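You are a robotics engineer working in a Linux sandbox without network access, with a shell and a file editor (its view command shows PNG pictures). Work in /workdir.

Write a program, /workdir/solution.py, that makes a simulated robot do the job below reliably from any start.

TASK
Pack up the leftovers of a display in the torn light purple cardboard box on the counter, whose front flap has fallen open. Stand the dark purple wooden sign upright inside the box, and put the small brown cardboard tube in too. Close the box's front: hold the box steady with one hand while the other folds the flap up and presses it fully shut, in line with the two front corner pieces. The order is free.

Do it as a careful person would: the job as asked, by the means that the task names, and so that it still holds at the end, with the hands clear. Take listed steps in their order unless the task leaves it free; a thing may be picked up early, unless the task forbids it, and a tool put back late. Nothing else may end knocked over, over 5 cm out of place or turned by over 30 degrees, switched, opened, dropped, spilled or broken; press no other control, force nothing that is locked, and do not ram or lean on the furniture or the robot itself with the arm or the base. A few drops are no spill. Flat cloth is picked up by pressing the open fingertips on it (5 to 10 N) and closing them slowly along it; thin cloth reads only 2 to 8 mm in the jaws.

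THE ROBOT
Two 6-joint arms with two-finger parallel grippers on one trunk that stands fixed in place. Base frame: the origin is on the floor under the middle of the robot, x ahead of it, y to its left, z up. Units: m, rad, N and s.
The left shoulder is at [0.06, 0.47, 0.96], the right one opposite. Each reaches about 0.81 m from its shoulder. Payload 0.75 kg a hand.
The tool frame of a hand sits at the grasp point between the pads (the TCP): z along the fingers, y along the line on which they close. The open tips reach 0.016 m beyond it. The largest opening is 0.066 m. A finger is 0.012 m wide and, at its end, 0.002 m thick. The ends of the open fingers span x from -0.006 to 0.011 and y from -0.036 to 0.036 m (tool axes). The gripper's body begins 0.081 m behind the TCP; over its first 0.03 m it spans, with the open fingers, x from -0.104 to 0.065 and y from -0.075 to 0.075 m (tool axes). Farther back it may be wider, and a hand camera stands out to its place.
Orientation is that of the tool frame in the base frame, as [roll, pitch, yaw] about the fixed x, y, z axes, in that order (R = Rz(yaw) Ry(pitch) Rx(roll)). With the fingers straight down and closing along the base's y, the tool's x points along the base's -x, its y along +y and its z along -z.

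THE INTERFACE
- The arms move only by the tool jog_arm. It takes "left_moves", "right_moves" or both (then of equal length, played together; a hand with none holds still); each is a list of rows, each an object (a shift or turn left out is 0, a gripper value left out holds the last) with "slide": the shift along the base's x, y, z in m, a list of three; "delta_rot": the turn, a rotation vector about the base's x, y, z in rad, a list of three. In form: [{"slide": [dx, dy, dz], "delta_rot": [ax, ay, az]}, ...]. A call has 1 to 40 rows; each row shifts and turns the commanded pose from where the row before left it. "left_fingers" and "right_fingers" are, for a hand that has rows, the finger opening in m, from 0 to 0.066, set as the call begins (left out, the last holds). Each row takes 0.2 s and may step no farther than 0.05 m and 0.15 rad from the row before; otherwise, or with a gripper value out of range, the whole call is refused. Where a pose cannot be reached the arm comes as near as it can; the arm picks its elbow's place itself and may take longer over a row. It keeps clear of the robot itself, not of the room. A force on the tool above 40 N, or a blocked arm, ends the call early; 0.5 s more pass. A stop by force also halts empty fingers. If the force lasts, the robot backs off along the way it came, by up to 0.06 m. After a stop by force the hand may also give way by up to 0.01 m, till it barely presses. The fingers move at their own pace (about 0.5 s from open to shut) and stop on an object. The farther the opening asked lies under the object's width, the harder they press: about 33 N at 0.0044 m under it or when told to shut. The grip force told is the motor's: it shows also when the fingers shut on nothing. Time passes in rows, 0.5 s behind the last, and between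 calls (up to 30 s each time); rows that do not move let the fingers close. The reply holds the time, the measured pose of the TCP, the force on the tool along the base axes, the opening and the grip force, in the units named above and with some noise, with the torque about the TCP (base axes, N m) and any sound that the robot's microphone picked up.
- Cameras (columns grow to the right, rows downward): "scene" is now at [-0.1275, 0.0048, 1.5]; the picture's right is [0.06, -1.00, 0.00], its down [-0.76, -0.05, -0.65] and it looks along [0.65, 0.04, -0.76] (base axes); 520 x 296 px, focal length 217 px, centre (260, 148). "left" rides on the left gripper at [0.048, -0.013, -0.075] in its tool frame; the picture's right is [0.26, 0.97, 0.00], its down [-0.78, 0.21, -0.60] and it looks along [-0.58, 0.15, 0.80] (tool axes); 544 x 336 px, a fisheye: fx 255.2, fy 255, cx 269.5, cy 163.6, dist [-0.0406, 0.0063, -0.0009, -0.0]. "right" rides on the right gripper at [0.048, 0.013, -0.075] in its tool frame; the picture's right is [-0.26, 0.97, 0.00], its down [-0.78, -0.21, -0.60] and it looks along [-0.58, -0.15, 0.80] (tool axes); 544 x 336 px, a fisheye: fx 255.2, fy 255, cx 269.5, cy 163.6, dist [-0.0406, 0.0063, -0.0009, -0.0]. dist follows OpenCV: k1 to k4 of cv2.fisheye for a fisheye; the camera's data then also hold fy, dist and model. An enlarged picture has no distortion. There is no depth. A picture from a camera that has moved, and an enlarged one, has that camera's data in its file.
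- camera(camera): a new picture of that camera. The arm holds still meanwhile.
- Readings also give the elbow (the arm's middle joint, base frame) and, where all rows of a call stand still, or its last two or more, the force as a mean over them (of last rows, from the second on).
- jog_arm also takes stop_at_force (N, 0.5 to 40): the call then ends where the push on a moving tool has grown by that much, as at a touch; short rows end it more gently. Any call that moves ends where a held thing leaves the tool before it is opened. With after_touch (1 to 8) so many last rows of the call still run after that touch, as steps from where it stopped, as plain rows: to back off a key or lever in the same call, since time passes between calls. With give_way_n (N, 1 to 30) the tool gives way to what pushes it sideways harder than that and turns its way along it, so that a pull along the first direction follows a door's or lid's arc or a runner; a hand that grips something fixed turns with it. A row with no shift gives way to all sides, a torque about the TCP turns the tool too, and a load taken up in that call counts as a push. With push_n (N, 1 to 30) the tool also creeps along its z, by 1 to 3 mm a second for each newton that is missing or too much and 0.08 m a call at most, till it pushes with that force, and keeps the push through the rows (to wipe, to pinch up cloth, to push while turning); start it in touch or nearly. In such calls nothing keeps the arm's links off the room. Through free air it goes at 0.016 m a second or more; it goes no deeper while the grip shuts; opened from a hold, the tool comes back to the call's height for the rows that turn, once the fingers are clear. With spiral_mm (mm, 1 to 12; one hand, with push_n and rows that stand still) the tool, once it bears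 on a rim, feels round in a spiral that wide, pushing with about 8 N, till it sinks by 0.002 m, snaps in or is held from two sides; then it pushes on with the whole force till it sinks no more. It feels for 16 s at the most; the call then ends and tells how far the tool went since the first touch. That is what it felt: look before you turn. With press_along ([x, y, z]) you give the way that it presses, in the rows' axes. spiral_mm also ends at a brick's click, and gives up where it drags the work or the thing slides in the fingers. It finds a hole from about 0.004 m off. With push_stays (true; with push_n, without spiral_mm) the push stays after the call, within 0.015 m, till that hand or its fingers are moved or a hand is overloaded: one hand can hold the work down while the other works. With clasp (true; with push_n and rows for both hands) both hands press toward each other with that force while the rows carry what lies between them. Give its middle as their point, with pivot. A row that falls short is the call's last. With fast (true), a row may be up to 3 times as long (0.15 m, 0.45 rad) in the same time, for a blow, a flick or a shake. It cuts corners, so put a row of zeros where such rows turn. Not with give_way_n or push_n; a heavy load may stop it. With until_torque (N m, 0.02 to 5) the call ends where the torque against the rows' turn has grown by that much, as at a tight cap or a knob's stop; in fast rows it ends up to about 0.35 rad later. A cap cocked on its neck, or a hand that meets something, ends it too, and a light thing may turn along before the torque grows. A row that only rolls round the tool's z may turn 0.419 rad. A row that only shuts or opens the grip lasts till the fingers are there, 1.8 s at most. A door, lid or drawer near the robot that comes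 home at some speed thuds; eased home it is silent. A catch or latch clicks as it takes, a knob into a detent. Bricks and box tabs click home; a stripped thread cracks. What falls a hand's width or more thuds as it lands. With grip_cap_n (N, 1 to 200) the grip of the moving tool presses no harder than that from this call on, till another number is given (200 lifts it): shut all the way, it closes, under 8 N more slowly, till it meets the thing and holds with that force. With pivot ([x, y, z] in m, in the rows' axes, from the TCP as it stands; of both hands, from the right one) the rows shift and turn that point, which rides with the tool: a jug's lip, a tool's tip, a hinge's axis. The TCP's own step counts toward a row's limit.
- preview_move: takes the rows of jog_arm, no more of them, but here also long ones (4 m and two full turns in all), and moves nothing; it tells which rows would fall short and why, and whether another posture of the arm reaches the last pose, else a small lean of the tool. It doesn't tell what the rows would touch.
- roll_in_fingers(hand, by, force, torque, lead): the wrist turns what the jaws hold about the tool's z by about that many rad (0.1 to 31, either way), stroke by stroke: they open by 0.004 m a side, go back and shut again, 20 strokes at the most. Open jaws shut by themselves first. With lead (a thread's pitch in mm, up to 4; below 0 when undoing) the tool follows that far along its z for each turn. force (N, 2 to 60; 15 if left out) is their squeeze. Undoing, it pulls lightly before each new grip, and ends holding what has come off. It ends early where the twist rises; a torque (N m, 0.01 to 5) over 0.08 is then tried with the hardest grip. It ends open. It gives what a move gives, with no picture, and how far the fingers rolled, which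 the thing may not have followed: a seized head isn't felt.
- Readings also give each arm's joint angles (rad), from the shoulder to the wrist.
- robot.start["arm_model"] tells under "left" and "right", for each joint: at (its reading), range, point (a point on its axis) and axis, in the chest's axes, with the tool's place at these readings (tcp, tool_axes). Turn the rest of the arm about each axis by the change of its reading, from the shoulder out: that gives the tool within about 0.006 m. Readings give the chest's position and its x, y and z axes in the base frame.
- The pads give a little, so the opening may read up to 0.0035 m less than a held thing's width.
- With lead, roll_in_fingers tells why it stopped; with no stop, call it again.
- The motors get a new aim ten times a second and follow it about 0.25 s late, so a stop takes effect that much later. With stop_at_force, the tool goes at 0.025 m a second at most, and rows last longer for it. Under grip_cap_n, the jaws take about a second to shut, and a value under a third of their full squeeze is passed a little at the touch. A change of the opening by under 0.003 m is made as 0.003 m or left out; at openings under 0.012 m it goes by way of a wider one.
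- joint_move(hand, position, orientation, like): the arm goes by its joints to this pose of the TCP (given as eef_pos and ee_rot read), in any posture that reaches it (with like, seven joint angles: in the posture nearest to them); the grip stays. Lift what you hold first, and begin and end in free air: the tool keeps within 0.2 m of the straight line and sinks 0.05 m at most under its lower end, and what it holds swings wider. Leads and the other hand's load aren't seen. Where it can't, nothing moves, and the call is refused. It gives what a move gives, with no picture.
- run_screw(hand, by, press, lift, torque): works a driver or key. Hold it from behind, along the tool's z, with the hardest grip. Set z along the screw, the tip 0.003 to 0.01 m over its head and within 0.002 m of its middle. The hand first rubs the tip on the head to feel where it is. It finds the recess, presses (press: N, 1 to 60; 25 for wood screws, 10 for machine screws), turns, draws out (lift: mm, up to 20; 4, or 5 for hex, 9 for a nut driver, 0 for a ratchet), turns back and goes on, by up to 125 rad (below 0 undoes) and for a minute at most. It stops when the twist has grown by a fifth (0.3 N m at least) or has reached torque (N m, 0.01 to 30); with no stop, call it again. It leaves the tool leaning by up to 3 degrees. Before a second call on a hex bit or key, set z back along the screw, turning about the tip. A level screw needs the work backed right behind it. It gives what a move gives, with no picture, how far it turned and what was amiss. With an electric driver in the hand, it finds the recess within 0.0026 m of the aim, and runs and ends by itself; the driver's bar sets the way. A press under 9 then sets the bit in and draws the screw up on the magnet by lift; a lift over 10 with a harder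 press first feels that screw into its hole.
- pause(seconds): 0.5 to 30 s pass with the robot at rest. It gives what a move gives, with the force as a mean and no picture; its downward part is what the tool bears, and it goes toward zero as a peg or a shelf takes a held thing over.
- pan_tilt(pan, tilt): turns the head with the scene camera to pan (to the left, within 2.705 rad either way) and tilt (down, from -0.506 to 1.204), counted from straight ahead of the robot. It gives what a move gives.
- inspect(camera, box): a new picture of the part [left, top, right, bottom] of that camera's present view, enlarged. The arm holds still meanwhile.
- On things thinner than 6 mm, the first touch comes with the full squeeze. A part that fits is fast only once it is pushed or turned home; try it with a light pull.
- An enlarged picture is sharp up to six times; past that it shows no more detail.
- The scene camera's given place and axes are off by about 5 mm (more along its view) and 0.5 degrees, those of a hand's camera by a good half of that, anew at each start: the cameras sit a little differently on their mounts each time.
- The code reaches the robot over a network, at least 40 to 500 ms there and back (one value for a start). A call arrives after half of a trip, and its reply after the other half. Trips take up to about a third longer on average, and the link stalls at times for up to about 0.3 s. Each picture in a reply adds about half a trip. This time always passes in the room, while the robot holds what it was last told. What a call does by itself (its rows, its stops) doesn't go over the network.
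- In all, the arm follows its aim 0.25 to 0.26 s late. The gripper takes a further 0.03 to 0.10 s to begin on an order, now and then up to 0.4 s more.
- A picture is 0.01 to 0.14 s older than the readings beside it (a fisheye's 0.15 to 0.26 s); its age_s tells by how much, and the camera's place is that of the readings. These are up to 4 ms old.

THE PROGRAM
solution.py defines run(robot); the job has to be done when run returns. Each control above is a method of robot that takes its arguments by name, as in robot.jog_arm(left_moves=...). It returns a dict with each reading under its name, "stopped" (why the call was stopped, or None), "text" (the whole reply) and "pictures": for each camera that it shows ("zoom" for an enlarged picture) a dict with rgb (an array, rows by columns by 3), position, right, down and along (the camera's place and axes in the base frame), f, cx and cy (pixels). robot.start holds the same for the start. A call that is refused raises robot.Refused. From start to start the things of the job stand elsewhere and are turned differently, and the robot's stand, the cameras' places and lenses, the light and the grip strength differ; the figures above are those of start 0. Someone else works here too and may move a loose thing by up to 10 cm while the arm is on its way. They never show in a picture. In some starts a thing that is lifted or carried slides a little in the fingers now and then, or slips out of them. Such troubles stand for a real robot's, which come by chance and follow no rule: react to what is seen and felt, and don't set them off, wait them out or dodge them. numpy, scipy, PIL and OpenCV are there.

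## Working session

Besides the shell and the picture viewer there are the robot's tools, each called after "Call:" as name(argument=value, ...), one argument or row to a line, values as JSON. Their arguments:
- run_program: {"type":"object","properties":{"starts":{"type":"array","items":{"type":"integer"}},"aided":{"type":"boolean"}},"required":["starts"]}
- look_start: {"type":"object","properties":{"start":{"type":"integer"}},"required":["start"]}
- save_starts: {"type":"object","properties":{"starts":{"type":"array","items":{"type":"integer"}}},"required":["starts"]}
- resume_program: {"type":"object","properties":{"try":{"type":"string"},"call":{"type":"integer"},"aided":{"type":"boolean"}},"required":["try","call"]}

Start 0 reads:
time: 0.0
left_eef_pos: [0.3001, 0.4704, 1.1575]
left_ee_rot: [3.141, -0.009, 3.14]
left_ft_force: [0.3, 1.3, 0.7]
left_torque: [0.01, -0.02, 0.02]
left_grip_width: 0.0659
left_grip_force: 0.1
left_joint angles: [-0.002, -0.337, 0.0, 1.587, 0.0, 1.901, -0.005]
left_elbow: [0.0169, 0.47, 1.2628]
right_eef_pos: [0.3, -0.4699, 1.1574]
right_ee_rot: [-3.14, -0.009, -3.138]
right_ft_force: [-0.5, 0.1, 0.9]
right_torque: [-0.05, 0.01, -0.02]
right_grip_width: 0.0659
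right_grip_force: 0.0
right_joint angles: [0.002, -0.337, 0.0, 1.588, -0.002, 1.901, -0.003]
right_elbow: [0.0171, -0.4701, 1.263]
chest position: [-0.0002, -0.0, 0.9601]
chest axes: [[1.0, 0.0, 0.0], [0.0, 1.0, 0.0], [0.0, 0.0, 1.0]]
head pan, tilt: [0.061, 0.866]
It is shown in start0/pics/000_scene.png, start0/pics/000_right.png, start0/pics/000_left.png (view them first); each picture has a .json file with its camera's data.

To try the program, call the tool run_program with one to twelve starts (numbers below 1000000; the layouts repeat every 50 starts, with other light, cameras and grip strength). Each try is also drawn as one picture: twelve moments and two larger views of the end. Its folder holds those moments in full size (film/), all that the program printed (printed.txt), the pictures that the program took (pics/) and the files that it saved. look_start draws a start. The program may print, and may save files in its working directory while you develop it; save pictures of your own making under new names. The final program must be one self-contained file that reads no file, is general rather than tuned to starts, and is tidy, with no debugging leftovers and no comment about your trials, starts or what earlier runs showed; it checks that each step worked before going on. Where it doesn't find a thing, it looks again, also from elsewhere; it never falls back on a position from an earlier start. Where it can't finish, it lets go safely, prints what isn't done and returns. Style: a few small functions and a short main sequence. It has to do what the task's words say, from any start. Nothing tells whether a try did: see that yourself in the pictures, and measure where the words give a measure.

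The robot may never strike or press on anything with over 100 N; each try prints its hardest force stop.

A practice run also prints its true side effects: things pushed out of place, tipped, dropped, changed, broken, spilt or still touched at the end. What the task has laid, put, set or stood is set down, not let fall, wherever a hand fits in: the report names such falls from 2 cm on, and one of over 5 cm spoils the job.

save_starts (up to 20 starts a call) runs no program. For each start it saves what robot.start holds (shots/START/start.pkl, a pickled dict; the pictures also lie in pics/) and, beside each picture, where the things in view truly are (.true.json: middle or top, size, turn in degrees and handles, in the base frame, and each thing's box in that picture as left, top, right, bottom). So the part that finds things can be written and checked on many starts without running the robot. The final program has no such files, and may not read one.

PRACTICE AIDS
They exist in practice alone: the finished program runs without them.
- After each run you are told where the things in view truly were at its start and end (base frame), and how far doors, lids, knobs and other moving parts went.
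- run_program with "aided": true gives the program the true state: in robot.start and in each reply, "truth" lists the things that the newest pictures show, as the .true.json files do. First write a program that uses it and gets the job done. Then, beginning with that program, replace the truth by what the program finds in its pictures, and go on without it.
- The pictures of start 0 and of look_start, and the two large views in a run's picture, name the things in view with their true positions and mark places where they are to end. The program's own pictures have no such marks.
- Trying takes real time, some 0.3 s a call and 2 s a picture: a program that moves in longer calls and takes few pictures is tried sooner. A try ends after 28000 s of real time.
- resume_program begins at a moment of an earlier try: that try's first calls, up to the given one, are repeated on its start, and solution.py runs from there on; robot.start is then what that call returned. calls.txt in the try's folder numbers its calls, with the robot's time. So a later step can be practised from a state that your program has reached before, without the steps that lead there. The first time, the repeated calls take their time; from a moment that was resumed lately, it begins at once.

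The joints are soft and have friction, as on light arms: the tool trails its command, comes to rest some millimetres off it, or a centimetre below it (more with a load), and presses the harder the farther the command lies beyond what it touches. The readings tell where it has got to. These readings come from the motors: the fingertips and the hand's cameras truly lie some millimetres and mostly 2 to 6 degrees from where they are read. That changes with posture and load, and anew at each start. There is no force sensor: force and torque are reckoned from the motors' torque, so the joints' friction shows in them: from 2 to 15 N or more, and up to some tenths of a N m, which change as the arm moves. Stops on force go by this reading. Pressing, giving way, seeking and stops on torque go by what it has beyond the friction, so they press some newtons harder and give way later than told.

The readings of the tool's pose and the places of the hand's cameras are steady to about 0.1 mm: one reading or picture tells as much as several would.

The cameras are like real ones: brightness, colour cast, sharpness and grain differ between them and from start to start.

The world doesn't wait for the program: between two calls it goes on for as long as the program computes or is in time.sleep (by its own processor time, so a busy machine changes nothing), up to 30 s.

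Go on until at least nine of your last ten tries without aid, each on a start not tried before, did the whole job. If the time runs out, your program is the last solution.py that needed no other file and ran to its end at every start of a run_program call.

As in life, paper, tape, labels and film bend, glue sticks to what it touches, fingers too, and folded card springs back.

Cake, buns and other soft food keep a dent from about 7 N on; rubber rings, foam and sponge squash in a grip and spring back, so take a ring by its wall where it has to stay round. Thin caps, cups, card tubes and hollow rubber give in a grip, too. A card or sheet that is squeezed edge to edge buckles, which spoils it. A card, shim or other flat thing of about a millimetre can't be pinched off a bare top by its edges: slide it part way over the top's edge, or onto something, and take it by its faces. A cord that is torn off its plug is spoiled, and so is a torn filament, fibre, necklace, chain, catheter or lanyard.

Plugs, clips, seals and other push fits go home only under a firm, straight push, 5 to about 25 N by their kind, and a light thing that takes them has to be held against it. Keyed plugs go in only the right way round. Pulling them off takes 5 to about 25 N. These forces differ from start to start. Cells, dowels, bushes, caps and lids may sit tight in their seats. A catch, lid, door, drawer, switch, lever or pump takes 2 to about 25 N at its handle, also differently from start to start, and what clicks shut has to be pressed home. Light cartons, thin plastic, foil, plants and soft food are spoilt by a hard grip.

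```bash
cd /workdir && ls -laR . | head -50 && cat start0/pics/*.json && nproc && python3 -c "import cv2, scipy, numpy; print(cv2.__version__, scipy.__version__, numpy.__version__)"
```

```text
.:
total 16
drwxr-xr-x  4 agent agent 4096 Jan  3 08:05 .
drwxr-xr-x 22 root  root  4096 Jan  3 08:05 ..
drwxr-xr-x  2 agent agent 4096 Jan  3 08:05 pics
drwxr-xr-x  3 agent agent 4096 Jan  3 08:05 start0

./pics:
total 8
drwxr-xr-x 2 agent agent 4096 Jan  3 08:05 .
drwxr-xr-x 4 agent agent 4096 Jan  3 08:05 ..

./start0:
total 12
drwxr-xr-x 3 agent agent 4096 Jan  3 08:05 .
drwxr-xr-x 4 agent agent 4096 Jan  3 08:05 ..
drwxr-xr-x 2 agent agent 4096 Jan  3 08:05 pics

./start0/pics:
total 796
drwxr-xr-x 2 agent agent   4096 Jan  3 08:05 .
drwxr-xr-x 3 agent agent   4096 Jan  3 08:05 ..
-rw-r--r-- 1 agent agent    270 Jan  1  1970 000_left.json
-rw-r--r-- 1 agent agent 291411 Jan  1  1970 000_left.png
-rw-r--r-- 1 agent agent    275 Jan  1  1970 000_right.json
-rw-r--r-- 1 agent agent 227751 Jan  1  1970 000_right.png
-rw-r--r-- 1 agent agent    194 Jan  1  1970 000_scene.json
-rw-r--r-- 1 agent agent 268465 Jan  1  1970 000_scene.png
{"position": [0.253, 0.458, 1.2329], "right": [-0.2537, 0.9673, 0.0004], "down": [0.7804, 0.2044, 0.591], "along": [0.5715, 0.1502, -0.8067], "f": 255.2, "cx": 269.5, "cy": 163.6, "fy": 255.0, "dist": [-0.0406, 0.0063, -0.0009, -0.0], "model": "fisheye", "age_s": 0.243}{"position": [0.2523, -0.4581, 1.2334], "right": [0.2531, 0.9675, -0.004], "down": [0.7808, -0.2018, 0.5912], "along": [0.5711, -0.1527, -0.8065], "f": 255.2, "cx": 269.5, "cy": 163.6, "fy": 255.0, "dist": [-0.0406, 0.0063, -0.0009, -0.0], "model": "fisheye", "age_s": 0.211}{"position": [-0.1275, 0.0048, 1.5], "right": [0.0605, -0.9982, 0.0], "down": [-0.76, -0.0461, -0.6483], "along":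 [0.6471, 0.0392, -0.7614], "f": 216.6, "cx": 260.0, "cy": 148.0, "age_s": 0.131}2
4.12.0 1.16.1 2.3.5
```

View /workdir/start0/pics/000_scene.png

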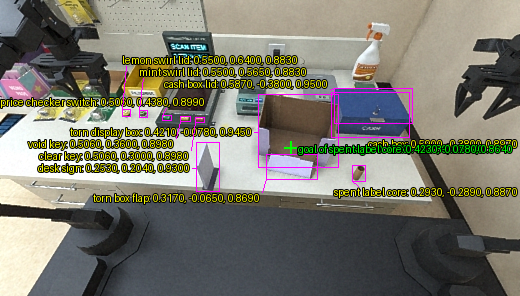

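View /workdir/start0/pics/000_right.png

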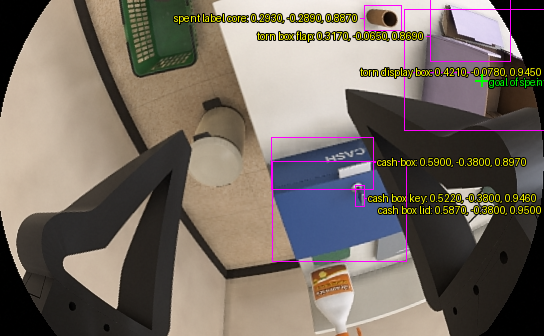

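View /workdir/start0/pics/000_left.png

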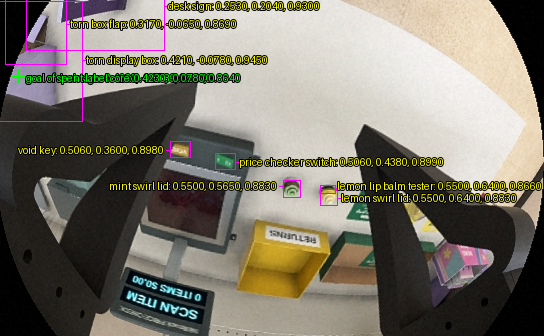

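Call:
save_starts(
  starts=[0,1,2,3,4,5,6,7,8,9,10,11,12,13,14,15,16,17,18,19],
)

```text
shots/0: start.pkl, pics/000_scene.true.json, pics/000_right.true.json, pics/000_left.true.json
shots/1: start.pkl, pics/000_scene.true.json, pics/000_right.true.json, pics/000_left.true.json
shots/2: start.pkl, pics/000_scene.true.json, pics/000_right.true.json, pics/000_left.true.json
shots/3: start.pkl, pics/000_scene.true.json, pics/000_right.true.json, pics/000_left.true.json
shots/4: start.pkl, pics/000_scene.true.json, pics/000_right.true.json, pics/000_left.true.json
shots/5: start.pkl, pics/000_scene.true.json, pics/000_right.true.json, pics/000_left.true.json
shots/6: start.pkl, pics/000_scene.true.json, pics/000_right.true.json, pics/000_left.true.json
shots/7: start.pkl, pics/000_scene.true.json, pics/000_right.true.json, pics/000_left.true.json
shots/8: start.pkl, pics/000_scene.true.json, pics/000_right.true.json, pics/000_left.true.json
shots/9: start.pkl, pics/000_scene.true.json, pics/000_right.true.json, pics/000_left.true.json
shots/10: start.pkl, pics/000_scene.true.json, pics/000_right.true.json, pics/000_left.true.json
shots/11: start.pkl, pics/000_scene.true.json, pics/000_right.true.json, pics/000_left.true.json
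shots/12: start.pkl, pics/000_scene.true.json, pics/000_right.true.json, pics/000_left.true.json
shots/13: start.pkl, pics/000_scene.true.json, pics/000_right.true.json, pics/000_left.true.json
shots/14: start.pkl, pics/000_scene.true.json, pics/000_right.true.json, pics/000_left.true.json
shots/15: start.pkl, pics/000_scene.true.json, pics/000_right.true.json, pics/000_left.true.json
shots/16: start.pkl, pics/000_scene.true.json, pics/000_right.true.json, pics/000_left.true.json
shots/17: start.pkl, pics/000_scene.true.json, pics/000_right.true.json, pics/000_left.true.json
shots/18: start.pkl, pics/000_scene.true.json, pics/000_right.true.json, pics/000_left.true.json
shots/19: start.pkl, pics/000_scene.true.json, pics/000_right.true.json, pics/000_left.true.json
```

Call:
look_start(
  start=1,
)

```text
time: 0.0
left_eef_pos: [0.2995, 0.4696, 1.1573]
left_ee_rot: [3.14, -0.007, -3.14]
left_ft_force: [-0.4, 0.1, 0.0]
left_torque: [0.0, -0.04, -0.01]
left_grip_width: 0.0659
left_grip_force: 0.0
left_joint angles: [0.002, -0.339, 0.0, 1.59, -0.002, 1.899, 0.003]
left_elbow: [0.016, 0.4699, 1.263]
right_eef_pos: [0.2835, -0.2131, 1.2155]
right_ee_rot: [-3.135, -0.005, -3.141]
right_ft_force: [0.0, 0.7, 0.9]
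right_torque: [0.0, 0.01, -0.01]
right_grip_width: 0.0659
right_grip_force: 0.0
right_joint angles: [0.855, 0.105, 0.0, 0.892, 0.0, 2.154, 0.853]
right_elbow: [0.1191, -0.402, 1.2521]
chest position: [0.0001, -0.0001, 0.9601]
chest axes: [[1.0, -0.0002, 0.0], [0.0002, 1.0, 0.0], [0.0, 0.0, 1.0]]
head pan, tilt: [0.063, 0.909]
pictures: runs/002_start1/pics/000_scene.png, runs/002_start1/pics/000_right.png, runs/002_start1/pics/000_left.png
```

Call:
save_starts(
  starts=[20,21,22,23,24,25,26,27,28,29,30,31,32,33,34,35,36,37,38,39],
)

```text
shots/20: start.pkl, pics/000_scene.true.json, pics/000_right.true.json, pics/000_left.true.json
shots/21: start.pkl, pics/000_scene.true.json, pics/000_right.true.json, pics/000_left.true.json
shots/22: start.pkl, pics/000_scene.true.json, pics/000_right.true.json, pics/000_left.true.json
shots/23: start.pkl, pics/000_scene.true.json, pics/000_right.true.json, pics/000_left.true.json
shots/24: start.pkl, pics/000_scene.true.json, pics/000_right.true.json, pics/000_left.true.json
shots/25: start.pkl, pics/000_scene.true.json, pics/000_right.true.json, pics/000_left.true.json
shots/26: start.pkl, pics/000_scene.true.json, pics/000_right.true.json, pics/000_left.true.json
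shots/27: start.pkl, pics/000_scene.true.json, pics/000_right.true.json, pics/000_left.true.json
shots/28: start.pkl, pics/000_scene.true.json, pics/000_right.true.json, pics/000_left.true.json
shots/29: start.pkl, pics/000_scene.true.json, pics/000_right.true.json, pics/000_left.true.json
shots/30: start.pkl, pics/000_scene.true.json, pics/000_right.true.json, pics/000_left.true.json
shots/31: start.pkl, pics/000_scene.true.json, pics/000_right.true.json, pics/000_left.true.json
shots/32: start.pkl, pics/000_scene.true.json, pics/000_right.true.json, pics/000_left.true.json
shots/33: start.pkl, pics/000_scene.true.json, pics/000_right.true.json, pics/000_left.true.json
shots/34: start.pkl, pics/000_scene.true.json, pics/000_right.true.json, pics/000_left.true.json
shots/35: start.pkl, pics/000_scene.true.json, pics/000_right.true.json, pics/000_left.true.json
shots/36: start.pkl, pics/000_scene.true.json, pics/000_right.true.json, pics/000_left.true.json
shots/37: start.pkl, pics/000_scene.true.json, pics/000_right.true.json, pics/000_left.true.json
shots/38: start.pkl, pics/000_scene.true.json, pics/000_right.true.json, pics/000_left.true.json
shots/39: start.pkl, pics/000_scene.true.json, pics/000_right.true.json, pics/000_left.true.json
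```

```bash
cd /workdir && ls -R shots/0 runs; cat shots/0/pics/000_scene.true.json; echo; python3 -c "
import pickle
d=pickle.load(open('shots/0/start.pkl','rb'))
for k,v in d.items():
    if k=='pictures':
        for c,p in v.items(): print(c,{a:(b.shape if hasattr(b,'shape') else b) for a,b in p.items()})
    else: print(k,repr(v))
"
```

```text
runs:
002_start1

runs/002_start1:
pics

runs/002_start1/pics:
000_left.json
000_left.png
000_right.json
000_right.png
000_scene.json
000_scene.png

shots/0:
pics
start.pkl

shots/0/pics:
000_left.json
000_left.png
000_left.true.json
000_right.json
000_right.png
000_right.true.json
000_scene.json
000_scene.png
000_scene.true.json
{"time_s": 0.0, "things": [{"name": "desk sign", "centre": [0.253, 0.204, 0.93], "size": [0.088, 0.036, 0.14], "yaw": 178.0, "tilt": 0, "foot_top_z": [0.86, 1.0], "box": [196, 142, 219, 191]}, {"name": "torn display box", "top": [0.423, -0.078, 0.864], "size": [0.226, 0.13], "yaw": -102.0}, {"name": "spent label core", "centre": [0.293, -0.289, 0.887], "size": [0.025, 0.026, 0.054], "yaw": -118.0, "tilt": 0, "foot_top_z": [0.86, 0.914], "box": [352, 165, 365, 181]}, {"name": "torn display box", "centre": [0.421, -0.078, 0.945], "size": [0.258, 0.158, 0.168], "yaw": -102.0, "tilt": 1, "foot_top_z": [0.86, 1.03], "box": [258, 94, 338, 167]}, {"name": "torn box flap", "centre": [0.317, -0.065, 0.869], "handles": [[0.291, -0.057, 0.868]], "moves": "turns", "axis": [0.16, 0.99, 0.0], "pivot": [0.36, 0.008, 0.862], "now": 0.3, "shut_open": [88.0, 0.0], "box": [266, 154, 317, 179]}, {"name": "cash box key", "centre": [0.522, -0.38, 0.946], "handles": [[0.524, -0.38, 0.973]], "moves": "turns", "axis": [0.0, 0.0, 1.0], "pivot": [0.524, -0.38, 0.954], "now": 0.0, "shut_open": [0.0, 90.0]}, {"name": "price checker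 switch", "centre": [0.506, 0.438, 0.899], "handles": [[0.506, 0.427, 0.901], [0.506, 0.447, 0.905]], "moves": "turns", "axis": [1.0, 0.0, 0.0], "pivot": [0.506, 0.438, 0.897], "now": 12.0, "shut_open": [-12.0, 12.0], "box": [162, 115, 171, 120]}, {"name": "void key", "centre": [0.506, 0.36, 0.898], "handles": [[0.506, 0.36, 0.902]], "moves": "slides", "axis": [0.0, 0.0, -1.0], "now": -0.0, "shut_open": [0.0, 0.003], "box": [180, 116, 190, 121]}, {"name": "cash box lid", "centre": [0.587, -0.38, 0.95], "handles": [[0.49, -0.38, 0.949]], "moves": "turns", "axis": [0.0, 1.0, 0.0], "pivot": [0.681, -0.38, 0.935], "now": -0.0, "shut_open": [0.0, 105.0], "box": [334, 88, 412, 123]}, {"name": "clear key", "centre": [0.506, 0.3, 0.898], "handles": [[0.506, 0.3, 0.902]], "moves": "slides", "axis": [0.0, 0.0, -1.0], "now": -0.0, "shut_open": [0.0, 0.003], "box": [195, 117, 204, 122]}, {"name": "mint swirl lid", "centre": [0.55, 0.565, 0.883], "size": [0.032, 0.032, 0.027], "yaw": -90.0, "tilt": 0, "foot_top_z": [0.869, 0.896], "box": [139, 110, 147, 117]}, {"name": "cash box", "centre": [0.59, -0.38, 0.897], "size": [0.25, 0.18, 0.075], "yaw": -90.0, "tilt": 0, "foot_top_z": [0.86, 0.935], "box": [331, 92, 409, 137]}, {"name": "lemon swirl lid", "centre": [0.55, 0.64, 0.883], "size": [0.032, 0.032, 0.027], "yaw": -90.0, "tilt": 0, "foot_top_z": [0.869, 0.896], "box": [122, 109, 130, 116]}, {"name": "lemon lip balm tester", "centre": [0.55, 0.64, 0.866], "size": [0.032, 0.032, 0.013], "yaw": -90.0, "tilt": 0, "foot_top_z": [0.86, 0.873]}]}
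stopped None
text 'time: 0.0\nleft_eef_pos: [0.3001, 0.4704, 1.1575]\nleft_ee_rot: [3.141, -0.009, 3.14]\nleft_ft_force: [0.3, 1.3, 0.7]\nleft_torque: [0.01, -0.02, 0.02]\nleft_grip_width: 0.0659\nleft_grip_force: 0.1\nleft_joint angles: [-0.002, -0.337, 0.0, 1.587, 0.0, 1.901, -0.005]\nleft_elbow: [0.0169, 0.47, 1.2628]\nright_eef_pos: [0.3, -0.4699, 1.1574]\nright_ee_rot: [-3.14, -0.009, -3.138]\nright_ft_force: [-0.5, 0.1, 0.9]\nright_torque: [-0.05, 0.01, -0.02]\nright_grip_width: 0.0659\nright_grip_force: 0.0\nright_joint angles: [0.002, -0.337, 0.0, 1.588, -0.002, 1.901, -0.003]\nright_elbow: [0.0171, -0.4701, 1.263]\nchest position: [-0.0002, -0.0, 0.9601]\nchest axes: [[1.0, 0.0, 0.0], [0.0, 1.0, 0.0], [0.0, 0.0, 1.0]]\nhead pan, tilt: [0.061, 0.866]'
time 0.0
left_eef_pos [0.3001, 0.4704, 1.1575]
left_ee_rot [3.141, -0.009, 3.14]
left_ft_force [0.3, 1.3, 0.7]
left_torque [0.01, -0.02, 0.02]
left_grip_width 0.0659
left_grip_force 0.1
left_joint angles [-0.002, -0.337, 0.0, 1.587, 0.0, 1.901, -0.005]
left_elbow [0.0169, 0.47, 1.2628]
right_eef_pos [0.3, -0.4699, 1.1574]
right_ee_rot [-3.14, -0.009, -3.138]
right_ft_force [-0.5, 0.1, 0.9]
right_torque [-0.05, 0.01, -0.02]
right_grip_width 0.0659
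right_grip_force 0.0
right_joint angles [0.002, -0.337, 0.0, 1.588, -0.002, 1.901, -0.003]
right_elbow [0.0171, -0.4701, 1.263]
chest position [-0.0002, -0.0, 0.9601]
chest axes [[1.0, 0.0, 0.0], [0.0, 1.0, 0.0], [0.0, 0.0, 1.0]]
head pan, tilt [0.061, 0.866]
scene {'position': (3,), 'right': (3,), 'down': (3,), 'along': (3,), 'f': 216.6, 'cx': 260.0, 'cy': 148.0, 'age_s': 0.131, 'rgb': (296, 520, 3)}
right {'position': (3,), 'right': (3,), 'down': (3,), 'along': (3,), 'f': 255.2, 'cx': 269.5, 'cy': 163.6, 'fy': 255.0, 'dist': (4,), 'model': 'fisheye', 'age_s': 0.211, 'rgb': (336, 544, 3)}
left {'position': (3,), 'right': (3,), 'down': (3,), 'along': (3,), 'f': 255.2, 'cx': 269.5, 'cy': 163.6, 'fy': 255.0, 'dist': (4,), 'model': 'fisheye', 'age_s': 0.243, 'rgb': (336, 544, 3)}
arm_model {'left': {'at': [-0.00227, -0.3365, 0.0, 1.5872, 0.00087, 1.89979, -0.00454], 'range': [[-3.05433, 3.05433], [-1.81514, 1.22173], [0.0, 0.0], [0.03491, 3.10669], [-3.05433, 3.05433], [-1.8326, 2.19911], [-3.05433, 3.05433]], 'point': [[0.06, 0.47, -0.0481], [0.06, 0.47, 0.0], [0.06, 0.47, 0.0], [0.0172, 0.4699, 0.3028], [0.207, 0.4703, 0.3658], [0.3019, 0.4705, 0.3972], [0.301, 0.4705, 0.2925]], 'axis': [[0.0, 0.0, -1.0], [-0.0022, 1.0, 0.0], [0.0, 0.0, 0.0], [-0.0022, 1.0, 0.0], [-0.9492, -0.0021, -0.3146], [-0.002, 1.0, -0.0008], [0.0089, 0.0008, 1.0]], 'slides': [False, False, False, False, False, False, False], 'tcp': [0.3002, 0.4704, 0.1975], 'tool_axes': [[-1.0, 0.0017, 0.0081], [0.0017, 1.0, -0.0008], [-0.0081, -0.0008, -1.0]]}, 'right': {'at': [0.00157, -0.33685, 0.0, 1.58773, -0.00157, 1.90014, -0.00349], 'range': [[-3.05433, 3.05433], [-1.81514, 1.22173], [0.0, 0.0], [0.03491, 3.10669], [-3.05433, 3.05433], [-1.8326, 2.19911], [-3.05433, 3.05433]], 'point': [[0.06, -0.47, -0.048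], [0.06, -0.47, 0.0], [0.06, -0.47, 0.0], [0.0171, -0.4701, 0.3028], [0.2069, -0.4698, 0.3657], [0.3018, -0.4696, 0.3971], [0.3009, -0.4698, 0.2924]], 'axis': [[0.0, 0.0, 1.0], [-0.0016, 1.0, 0.0], [0.0, 0.0, 0.0], [-0.0016, 1.0, 0.0], [0.9493, 0.0015, 0.3144], [-0.0011, 1.0, -0.0015], [-0.0094, -0.0015, -1.0]], 'slides': [False, False, False, False, False, False, False], 'tcp': [0.3, -0.4699, 0.1974], 'tool_axes': [[-1.0, -0.0038, 0.0086], [-0.0038, 1.0, -0.0015], [-0.0086, -0.0015, -1.0]]}}
```

View /workdir/runs/002_start1/pics/000_scene.png

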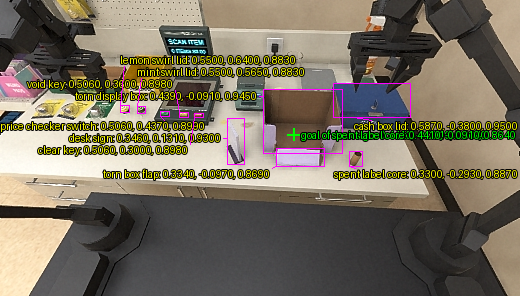

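```bash
cd /workdir && cat > /tmp/tab.py <<'E'
import json,pickle
for s in range(40):
    t=json.load(open(f'shots/{s}/pics/000_scene.true.json'))['things']
    d=pickle.load(open(f'shots/{s}/start.pkl','rb'))
    o=f'{s:2d} '
    for x in t:
        if x['name']=='desk sign': o+=f"S {x['centre']} {x['size']} {x['yaw']} "
    for x in t:
        if x['name']=='spent label core': o+=f"T {x['centre']} {x['size']} {x['tilt']} "
    for x in t:
        if x['name']=='torn display box' and 'top' in x: o+=f"B {x['top']} {x['size']} {x['yaw']} "
    for x in t:
        if x['name']=='torn box flap' : o+=f"F {x['now']} {x['shut_open']}"
    print(o)
for s in range(40):
    d=pickle.load(open(f'shots/{s}/start.pkl','rb'))
    t=json.load(open(f'shots/{s}/pics/000_scene.true.json'))['things']
    print(s,d['left_eef_pos'],d['right_eef_pos'],d['head pan, tilt'],d['chest position'],d['pictures']['scene']['position'],d['pictures']['scene']['f'],[x['centre'] for x in t if x['name']=='cash box'])
E
python3 /tmp/tab.py
python3 - <<'E'
import cv2,numpy as np
ims=[]
for s in range(12):
    im=cv2.imread(f'/workdir/shots/{s}/pics/000_scene.png')[60:220,160:400]
    ims.append(cv2.resize(im,None,fx=2.2,fy=2.2,interpolation=cv2.INTER_CUBIC))
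cv2.imwrite('/tmp/m.png',np.vstack([np.hstack(ims[i*3:i*3+3]) for i in range(4)]))
E
```

```text
 0 S [0.253, 0.204, 0.93] [0.088, 0.036, 0.14] 178.0 T [0.293, -0.289, 0.887] [0.025, 0.026, 0.054] 0 B [0.423, -0.078, 0.864] [0.226, 0.13] -102.0 F 0.3 [88.0, 0.0]
 1 S [0.346, 0.131, 0.93] [0.088, 0.036, 0.14] 28.0 T [0.33, -0.293, 0.887] [0.025, 0.026, 0.054] 0 B [0.441, -0.091, 0.864] [0.226, 0.13] -91.0 F 0.3 [88.0, 0.0]
 2 S [0.278, 0.106, 0.93] [0.088, 0.036, 0.14] 101.0 T [0.247, -0.281, 0.887] [0.025, 0.026, 0.054] 0 B [0.431, -0.05, 0.864] [0.226, 0.13] -90.0 F 0.3 [88.0, 0.0]
 3 S [0.421, 0.16, 0.93] [0.088, 0.036, 0.14] -95.0 T [0.355, -0.296, 0.887] [0.025, 0.026, 0.054] 0 B [0.481, -0.05, 0.864] [0.226, 0.13] -90.0 F 0.3 [88.0, 0.0]
 4 S [0.284, 0.018, 0.93] [0.088, 0.036, 0.14] -15.0 T [0.404, -0.262, 0.887] [0.025, 0.026, 0.054] 0 B [0.431, -0.1, 0.864] [0.226, 0.13] -90.0 F 0.3 [88.0, 0.0]
 5 S [0.381, 0.274, 0.93] [0.088, 0.036, 0.14] -38.0 T [0.395, -0.241, 0.887] [0.025, 0.026, 0.054] 0 B [0.431, 0.0, 0.864] [0.226, 0.13] -90.0 F 0.3 [88.0, 0.0]
 6 S [0.303, 0.146, 0.93] [0.088, 0.036, 0.14] -179.0 T [0.495, -0.373, 0.887] [0.025, 0.026, 0.054] 0 B [0.481, -0.05, 0.864] [0.226, 0.13] -90.0 F 0.3 [88.0, 0.0]
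 7 S [0.379, 0.247, 0.93] [0.088, 0.036, 0.14] -87.0 T [0.372, -0.299, 0.887] [0.025, 0.026, 0.054] 0 B [0.431, -0.05, 0.864] [0.226, 0.13] -90.0 F 0.3 [88.0, 0.0]
 8 S [0.273, 0.172, 0.93] [0.088, 0.036, 0.14] -64.0 T [0.382, -0.192, 0.887] [0.025, 0.026, 0.054] 0 B [0.431, 0.0, 0.864] [0.226, 0.13] -90.0 F 0.3 [88.0, 0.0]
 9 S [0.296, 0.234, 0.93] [0.088, 0.036, 0.14] 83.0 T [0.293, -0.372, 0.887] [0.025, 0.026, 0.054] 0 B [0.419, -0.068, 0.864] [0.226, 0.13] -98.0 F 0.3 [88.0, 0.0]
10 S [0.329, 0.167, 0.93] [0.088, 0.036, 0.14] 141.0 T [0.39, -0.252, 0.887] [0.025, 0.026, 0.054] 0 B [0.437, -0.051, 0.864] [0.226, 0.13] -84.0 F 0.3 [88.0, 0.0]
11 S [0.281, 0.258, 0.93] [0.088, 0.036, 0.14] -14.0 T [0.339, -0.274, 0.887] [0.025, 0.026, 0.054] 0 B [0.431, 0.0, 0.864] [0.226, 0.13] -90.0 F 0.3 [88.0, 0.0]
12 S [0.254, 0.13, 0.93] [0.088, 0.036, 0.14] 62.0 T [0.285, -0.279, 0.887] [0.025, 0.026, 0.054] 0 B [0.43, -0.075, 0.864] [0.226, 0.13] -96.0 F 0.3 [88.0, 0.0]
13 S [0.467, 0.183, 0.93] [0.088, 0.036, 0.14] 153.0 T [0.248, -0.349, 0.887] [0.025, 0.026, 0.054] 0 B [0.417, -0.093, 0.864] [0.226, 0.13] -108.0 F 0.3 [88.0, 0.0]
14 S [0.31, 0.252, 0.93] [0.088, 0.036, 0.14] 109.0 T [0.374, -0.211, 0.887] [0.025, 0.026, 0.054] 0 B [0.481, -0.05, 0.864] [0.226, 0.13] -90.0 F 0.3 [88.0, 0.0]
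15 S [0.306, 0.208, 0.93] [0.088, 0.036, 0.14] 41.0 T [0.422, -0.324, 0.887] [0.025, 0.026, 0.054] 0 B [0.421, -0.032, 0.864] [0.226, 0.13] -86.0 F 0.3 [88.0, 0.0]
16 S [0.358, 0.249, 0.93] [0.088, 0.036, 0.14] -132.0 T [0.421, -0.373, 0.887] [0.025, 0.026, 0.054] 0 B [0.481, -0.05, 0.864] [0.226, 0.13] -90.0 F 0.3 [88.0, 0.0]
17 S [0.319, 0.046, 0.93] [0.088, 0.036, 0.14] -130.0 T [0.315, -0.414, 0.887] [0.025, 0.026, 0.054] 0 B [0.481, -0.1, 0.864] [0.226, 0.13] -90.0 F 0.3 [88.0, 0.0]
18 S [0.399, 0.31, 0.93] [0.088, 0.036, 0.14] -67.0 T [0.514, -0.222, 0.887] [0.025, 0.026, 0.054] 0 B [0.481, 0.0, 0.864] [0.226, 0.13] -90.0 F 0.3 [88.0, 0.0]
19 S [0.321, 0.183, 0.93] [0.088, 0.036, 0.14] -53.0 T [0.286, -0.27, 0.887] [0.025, 0.026, 0.054] 0 B [0.431, -0.1, 0.864] [0.226, 0.13] -90.0 F 0.3 [88.0, 0.0]
20 S [0.35, 0.293, 0.93] [0.088, 0.036, 0.14] 9.0 T [0.352, -0.159, 0.887] [0.025, 0.026, 0.054] 0 B [0.431, 0.0, 0.864] [0.226, 0.13] -90.0 F 0.3 [88.0, 0.0]
21 S [0.306, 0.236, 0.93] [0.088, 0.036, 0.14] 74.0 T [0.309, -0.163, 0.887] [0.025, 0.026, 0.054] 0 B [0.481, -0.05, 0.864] [0.226, 0.13] -90.0 F 0.3 [88.0, 0.0]
22 S [0.363, 0.199, 0.93] [0.088, 0.036, 0.14] -28.0 T [0.235, -0.163, 0.887] [0.025, 0.026, 0.054] 0 B [0.418, -0.043, 0.864] [0.226, 0.13] -83.0 F 0.3 [88.0, 0.0]
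23 S [0.367, 0.249, 0.93] [0.088, 0.036, 0.14] -129.0 T [0.301, -0.272, 0.887] [0.025, 0.026, 0.054] 0 B [0.431, -0.05, 0.864] [0.226, 0.13] -90.0 F 0.3 [88.0, 0.0]
24 S [0.291, 0.247, 0.93] [0.088, 0.036, 0.14] 104.0 T [0.408, -0.304, 0.887] [0.025, 0.026, 0.054] 0 B [0.423, -0.048, 0.864] [0.226, 0.13] -92.0 F 0.3 [88.0, 0.0]
25 S [0.34, 0.27, 0.93] [0.088, 0.036, 0.14] -56.0 T [0.335, -0.326, 0.887] [0.025, 0.026, 0.054] 0 B [0.431, 0.0, 0.864] [0.226, 0.13] -90.0 F 0.3 [88.0, 0.0]
26 S [0.442, 0.253, 0.93] [0.088, 0.036, 0.14] -106.0 T [0.384, -0.19, 0.887] [0.025, 0.026, 0.054] 0 B [0.481, 0.0, 0.864] [0.226, 0.13] -90.0 F 0.3 [88.0, 0.0]
27 S [0.289, 0.236, 0.93] [0.088, 0.036, 0.14] 163.0 T [0.278, -0.208, 0.887] [0.025, 0.026, 0.054] 0 B [0.43, -0.034, 0.864] [0.226, 0.13] -100.0 F 0.3 [88.0, 0.0]
28 S [0.379, 0.072, 0.93] [0.088, 0.036, 0.14] -33.0 T [0.281, -0.396, 0.887] [0.025, 0.026, 0.054] 0 B [0.439, -0.152, 0.864] [0.226, 0.13] -93.0 F 0.5 [88.0, 0.0]
29 S [0.466, 0.107, 0.93] [0.088, 0.036, 0.14] 131.0 T [0.348, -0.391, 0.887] [0.025, 0.026, 0.054] 0 B [0.431, -0.1, 0.864] [0.226, 0.13] -90.0 F 0.3 [88.0, 0.0]
30 S [0.292, 0.229, 0.93] [0.088, 0.036, 0.14] 136.0 T [0.343, -0.32, 0.887] [0.025, 0.026, 0.054] 0 B [0.431, -0.05, 0.864] [0.226, 0.13] -90.0 F 0.3 [88.0, 0.0]
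31 S [0.415, 0.306, 0.93] [0.088, 0.036, 0.14] 166.0 T [0.329, -0.318, 0.887] [0.025, 0.026, 0.054] 0 B [0.481, 0.0, 0.864] [0.226, 0.13] -90.0 F 0.3 [88.0, 0.0]
32 S [0.389, 0.238, 0.93] [0.088, 0.036, 0.14] 158.0 T [0.356, -0.185, 0.887] [0.025, 0.026, 0.054] 0 B [0.431, 0.0, 0.864] [0.226, 0.13] -90.0 F 0.3 [88.0, 0.0]
33 S [0.269, 0.12, 0.93] [0.088, 0.036, 0.14] 20.0 T [0.396, -0.377, 0.887] [0.025, 0.026, 0.054] 0 B [0.431, -0.05, 0.864] [0.226, 0.13] -90.0 F 0.3 [88.0, 0.0]
34 S [0.312, 0.254, 0.93] [0.088, 0.036, 0.14] 33.0 T [0.384, -0.274, 0.887] [0.025, 0.026, 0.054] 0 B [0.431, -0.05, 0.864] [0.226, 0.13] -90.0 F 0.3 [88.0, 0.0]
35 S [0.468, 0.174, 0.93] [0.088, 0.036, 0.14] -81.0 T [0.362, -0.334, 0.887] [0.025, 0.026, 0.054] 0 B [0.431, -0.05, 0.864] [0.226, 0.13] -90.0 F 0.3 [88.0, 0.0]
36 S [0.31, 0.146, 0.93] [0.088, 0.036, 0.14] 10.0 T [0.312, -0.265, 0.887] [0.025, 0.026, 0.054] 0 B [0.431, -0.1, 0.864] [0.226, 0.13] -90.0 F 0.3 [88.0, 0.0]
37 S [0.265, 0.175, 0.93] [0.088, 0.036, 0.14] -63.0 T [0.257, -0.395, 0.887] [0.025, 0.026, 0.054] 0 B [0.442, -0.082, 0.864] [0.226, 0.13] -98.0 F 0.3 [88.0, 0.0]
38 S [0.47, 0.122, 0.93] [0.088, 0.036, 0.14] -179.0 T [0.507, -0.244, 0.887] [0.025, 0.026, 0.054] 0 B [0.481, -0.05, 0.864] [0.226, 0.13] -90.0 F 0.3 [88.0, 0.0]
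39 S [0.351, 0.182, 0.93] [0.088, 0.036, 0.14] -159.0 T [0.378, -0.203, 0.887] [0.025, 0.026, 0.054] 0 B [0.438, -0.019, 0.864] [0.226, 0.13] -95.0 F 0.4 [88.0, 0.0]
0 [0.3001, 0.4704, 1.1575] [0.3, -0.4699, 1.1574] [0.061, 0.866] [-0.0002, -0.0, 0.9601] [-0.1275  0.0048  1.5   ] 216.6 [[0.59, -0.38, 0.897]]
1 [0.2995, 0.4696, 1.1573] [0.2835, -0.2131, 1.2155] [0.063, 0.909] [0.0001, -0.0001, 0.9601] [-0.1299  0.0049  1.4966] 215.5 []
2 [0.3007, 0.4703, 1.1575] [0.3005, -0.47, 1.1571] [0.058, 0.881] [0.0001, 0.0, 0.9601] [-0.1283  0.0046  1.4987] 198.8 [[0.59, -0.38, 0.897]]
3 [0.3003, 0.4705, 1.158] [0.2953, -0.197, 1.2149] [-0.012, 0.785] [-0.0, -0.0001, 0.96] [-1.2310e-01 -1.0000e-03  1.5066e+00] 219.4 []
4 [0.3005, 0.47, 1.1577] [0.2954, -0.1965, 1.215] [-0.038, 0.953] [-0.0, -0.0001, 0.9601] [-0.1325 -0.0028  1.4932] 234.7 []
5 [0.3005, 0.4697, 1.1579] [0.3005, -0.4704, 1.1576] [-0.124, 0.75] [0.0001, 0.0002, 0.9601] [-0.1222 -0.0105  1.5096] 230.3 [[0.59, -0.33, 0.897]]
6 [0.3003, 0.4698, 1.1576] [0.2839, -0.2129, 1.2151] [0.005, 0.703] [-0.0, 0.0, 0.96] [-1.1800e-01  5.0000e-04  1.5122e+00] 195.7 []
7 [0.2998, 0.4697, 1.1578] [0.3005, -0.4691, 1.1576] [0.202, 0.899] [-0.0001, -0.0, 0.96] [-0.1307  0.0157  1.4974] 227.0 [[0.59, -0.38, 0.897]]
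8 [0.3006, 0.4697, 1.1574] [0.3005, -0.4704, 1.158] [0.26, 0.688] [0.0002, -0.0, 0.9599] [-0.1218  0.0227  1.515 ] 196.6 [[0.59, -0.33, 0.897]]
9 [0.3004, 0.4704, 1.1576] [0.2849, -0.2109, 1.2148] [-0.262, 0.902] [-0.0001, 0.0, 0.9598] [-0.132  -0.02    1.4971] 212.5 []
10 [0.3005, 0.4694, 1.1573] [0.2872, -0.2071, 1.215] [-0.134, 0.784] [0.0001, 0.0001, 0.96] [-0.1238 -0.0112  1.5067] 182.7 []
11 [0.3, 0.4699, 1.1576] [0.3006, -0.4702, 1.1578] [0.017, 0.942] [0.0001, 0.0, 0.96] [-1.3180e-01  1.3000e-03  1.4941e+00] 208.4 [[0.59, -0.33, 0.897]]
12 [0.3001, 0.4695, 1.1573] [0.3004, -0.4705, 1.1572] [-0.227, 0.986] [0.0001, -0.0001, 0.9598] [-0.1364 -0.0163  1.4907] 194.9 [[0.59, -0.38, 0.897]]
13 [0.2999, 0.4696, 1.1577] [0.2866, -0.2082, 1.2151] [-0.054, 1.004] [-0.0, -0.0, 0.9601] [-0.1358 -0.0038  1.4895] 176.6 []
14 [0.3005, 0.4698, 1.1576] [0.3005, -0.47, 1.1575] [0.199, 0.75] [-0.0, 0.0, 0.9601] [-0.1232  0.0168  1.5095] 196.4 [[0.64, -0.38, 0.897]]
15 [0.2998, 0.4704, 1.1574] [0.3006, -0.4697, 1.1577] [-0.199, 0.862] [-0.0001, 0.0, 0.96] [-0.1287 -0.0158  1.5002] 246.0 [[0.59, -0.38, 0.897]]
16 [0.3002, 0.4698, 1.1572] [0.2997, -0.4702, 1.1571] [-0.099, 0.611] [-0.0002, 0.0002, 0.9598] [-0.1165 -0.009   1.5218] 189.7 [[0.64, -0.38, 0.897]]
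17 [0.3004, 0.4696, 1.1576] [0.2826, -0.2143, 1.2153] [-0.52, 0.834] [0.0001, -0.0001, 0.9599] [-0.1364 -0.0404  1.5025] 227.0 []
18 [0.2996, 0.4696, 1.1577] [0.3003, -0.4695, 1.158] [0.405, 0.794] [-0.0001, 0.0, 0.96] [-0.1303  0.0329  1.5058] 187.3 []
19 [0.3003, 0.4695, 1.157] [0.3002, -0.4707, 1.1573] [-0.051, 0.836] [0.0, -0.0001, 0.96] [-0.1258 -0.0041  1.5024] 211.8 [[0.59, -0.43, 0.897]]
20 [0.3001, 0.4696, 1.1577] [0.3004, -0.4706, 1.1574] [0.086, 0.756] [0.0001, -0.0001, 0.96] [-0.1221  0.0073  1.509 ] 230.3 [[0.59, -0.33, 0.897]]
21 [0.3003, 0.4702, 1.1575] [0.3003, -0.47, 1.1573] [-0.152, 0.897] [0.0002, 0.0, 0.96] [-0.13   -0.0118  1.4974] 219.2 [[0.64, -0.38, 0.897]]
22 [0.3006, 0.47, 1.1576] [0.2999, -0.4702, 1.1574] [-0.305, 0.902] [-0.0001, 0.0003, 0.9602] [-0.133  -0.0234  1.497 ] 182.2 [[0.59, -0.38, 0.897]]
23 [0.3001, 0.4708, 1.1572] [0.3, -0.4704, 1.1569] [0.18, 0.981] [0.0001, -0.0, 0.9601] [-0.1353  0.013   1.4912] 208.4 [[0.59, -0.38, 0.897]]
24 [0.3002, 0.4703, 1.157] [0.3001, -0.4699, 1.1573] [0.283, 0.883] [0.0001, -0.0, 0.96] [-0.1314  0.0219  1.4986] 184.1 [[0.59, -0.38, 0.897]]
25 [0.3, 0.4704, 1.1577] [0.3003, -0.47, 1.1573] [0.182, 0.799] [-0.0, -0.0001, 0.9601] [-0.1253  0.0151  1.5054] 226.9 [[0.59, -0.33, 0.897]]
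26 [0.2999, 0.4695, 1.1578] [0.2999, -0.4709, 1.1575] [0.192, 0.813] [-0.0002, 0.0, 0.9602] [-0.1261  0.0157  1.5041] 202.7 []
27 [0.3003, 0.4702, 1.1575] [0.3005, -0.4699, 1.1572] [-0.063, 0.799] [0.0001, 0.0, 0.96] [-0.1241 -0.0052  1.5053] 237.6 [[0.59, -0.38, 0.897]]
28 [0.3003, 0.4698, 1.1573] [0.2636, -0.3255, 1.2156] [-0.325, 0.899] [-0.0, -0.0, 0.9599] [-0.1332 -0.0248  1.4974] 196.4 []
29 [0.3, 0.4702, 1.1572] [0.2859, -0.2099, 1.215] [-0.101, 0.941] [0.0001, -0.0002, 0.96] [-0.1321 -0.0075  1.4941] 200.1 []
30 [0.3002, 0.4705, 1.1572] [0.2953, -0.1951, 1.2144] [0.195, 0.829] [0.0, 0.0, 0.96] [-0.127   0.0159  1.503 ] 184.7 []
31 [0.3, 0.4699, 1.1572] [0.3003, -0.47, 1.1578] [-0.113, 0.721] [-0.0001, -0.0, 0.9599] [-0.1208 -0.0099  1.512 ] 213.6 []
32 [0.2997, 0.4702, 1.1574] [0.3001, -0.47, 1.1577] [-0.072, 0.942] [0.0, -0.0002, 0.9602] [-0.132  -0.0053  1.4941] 177.3 [[0.59, -0.33, 0.897]]
33 [0.3004, 0.4701, 1.158] [0.3003, -0.4705, 1.158] [-0.187, 0.937] [0.0002, -0.0, 0.9596] [-0.1329 -0.014   1.4944] 237.8 [[0.59, -0.38, 0.897]]
34 [0.3002, 0.4701, 1.1581] [0.2999, -0.47, 1.1569] [-0.138, 0.846] [0.0002, -0.0, 0.9599] [-0.127  -0.0111  1.5015] 185.4 [[0.59, -0.38, 0.897]]
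35 [0.3001, 0.4703, 1.1579] [0.29, -0.2049, 1.2159] [-0.134, 0.782] [-0.0, 0.0, 0.96] [-0.1238 -0.0113  1.5068] 194.0 []
36 [0.2996, 0.4705, 1.1574] [0.2717, -0.227, 1.2155] [0.187, 0.784] [0.0001, 0.0001, 0.9602] [-0.1246  0.0156  1.5066] 188.5 []
37 [0.3001, 0.4706, 1.1579] [0.2999, -0.4699, 1.1574] [-0.3, 0.806] [-0.0, -0.0, 0.96] [-0.1279 -0.0244  1.5048] 214.1 [[0.59, -0.43, 0.897]]
38 [0.3003, 0.4695, 1.1576] [0.3001, -0.4705, 1.1573] [-0.237, 0.817] [0.0002, -0.0001, 0.9601] [-0.127  -0.0193  1.504 ] 181.2 [[0.64, -0.38, 0.897]]
39 [0.3, 0.4696, 1.1575] [0.3002, -0.4698, 1.1571] [0.368, 0.724] [0.0, -0.0, 0.96] [-0.1262  0.0313  1.5118] 180.9 [[0.59, -0.33, 0.897]]
```

View /tmp/m.png

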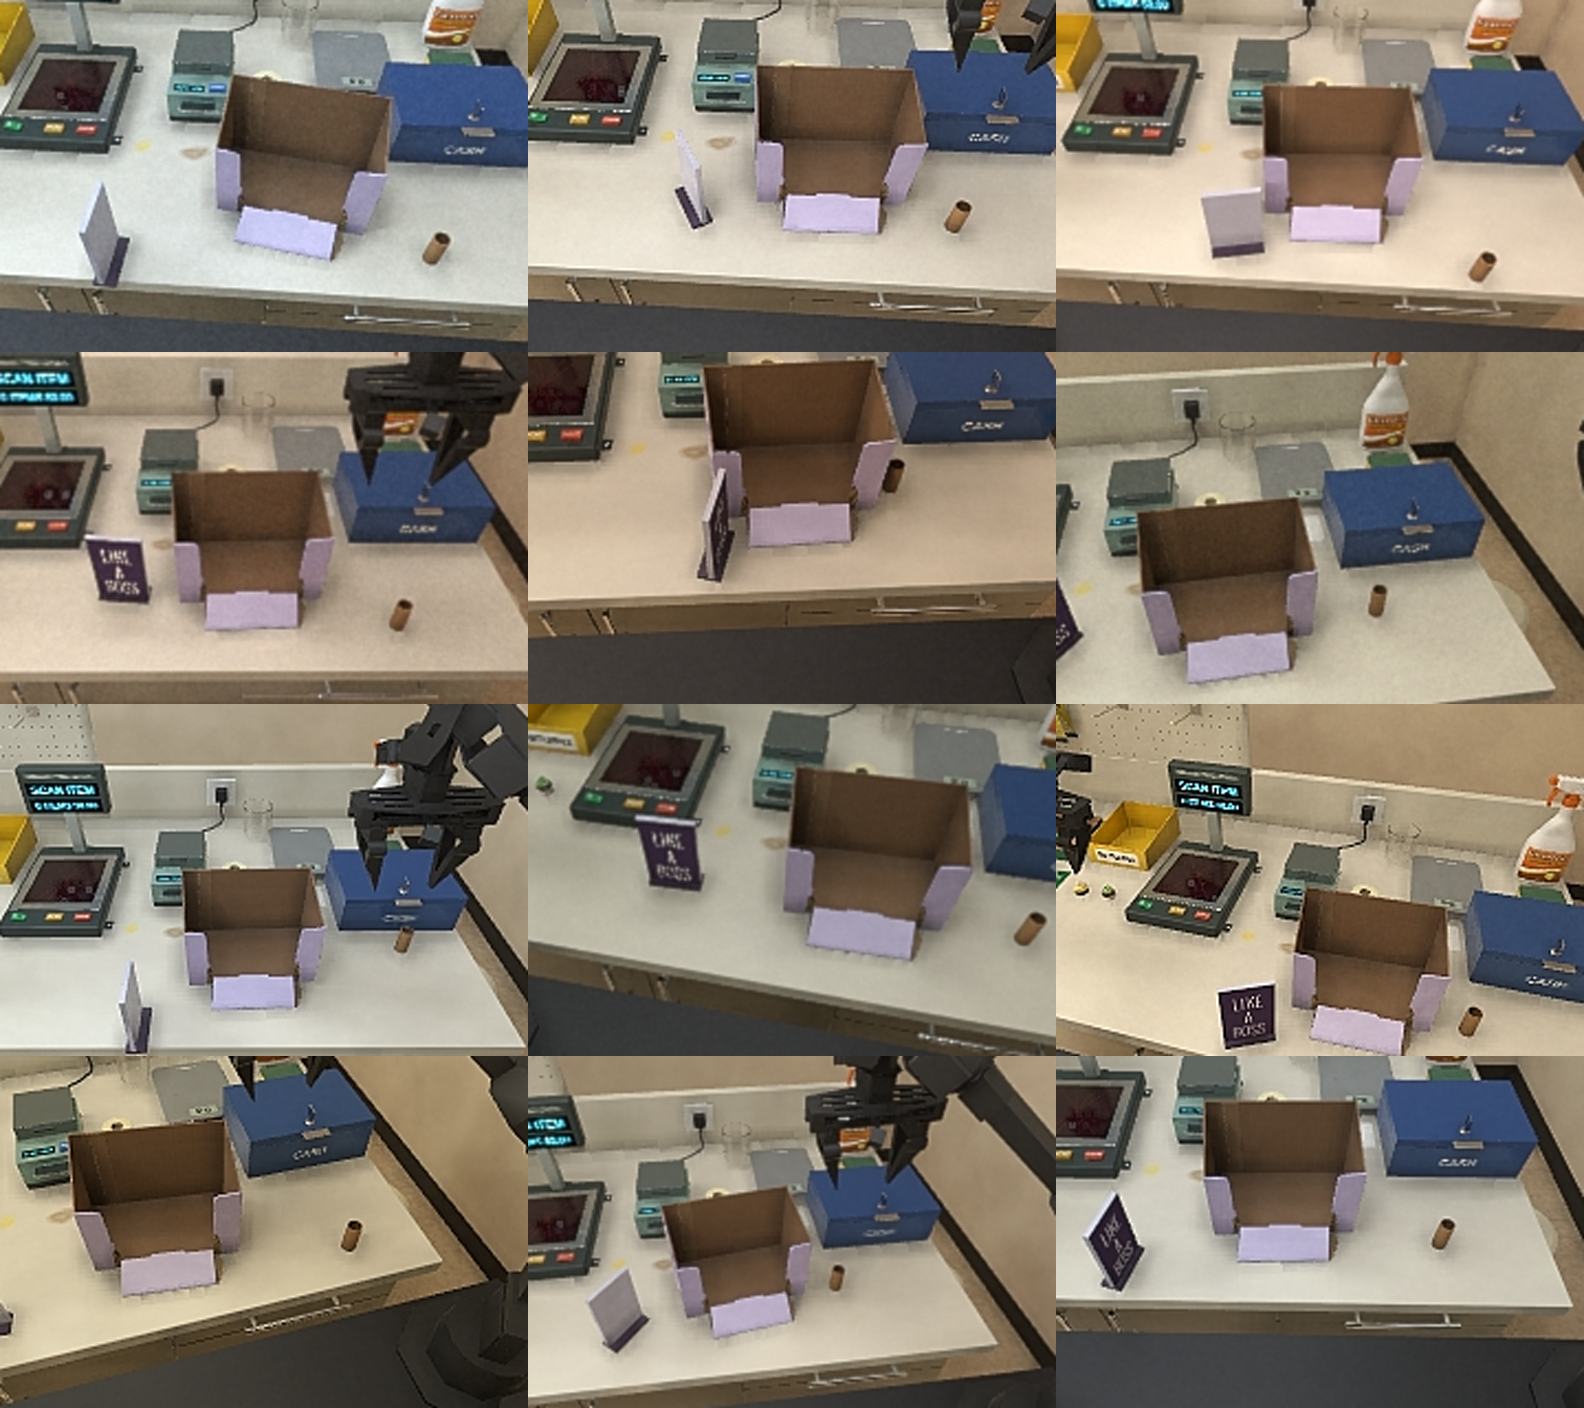

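```bash
cd /workdir && cat > solution.py <<'E'
import numpy as np, pickle
def run(robot):
    r=robot.inspect(camera='scene',box=[240,85,400,185]); print(r['text'])
    p=r['pictures']['zoom']; print({k:(v.shape if k=='rgb' else v) for k,v in p.items()})
    r=robot.inspect(camera='scene',box=[255,135,335,185]); 
    p=r['pictures']['zoom']; print({k:(v.shape if k=='rgb' else v) for k,v in p.items()})
    r=robot.inspect(camera='scene',box=[178,135,238,195]); 
    p=r['pictures']['zoom']; print({k:(v.shape if k=='rgb' else v) for k,v in p.items()})
    r=robot.inspect(camera='right',box=[420,0,540,100]); 
    p=r['pictures']['zoom']; print({k:(v.shape if k=='rgb' else v) for k,v in p.items()})
    r=robot.jog_arm(right_moves=[{'slide':[-0.01,0.02,0]}]*8)
    print(r['text'], r['pictures'].keys())
    r=robot.inspect(camera='right',box=[250,0,540,200]); 
    print(r['text'])
    print(r['truth'])
E
```

```text
(no output)
```

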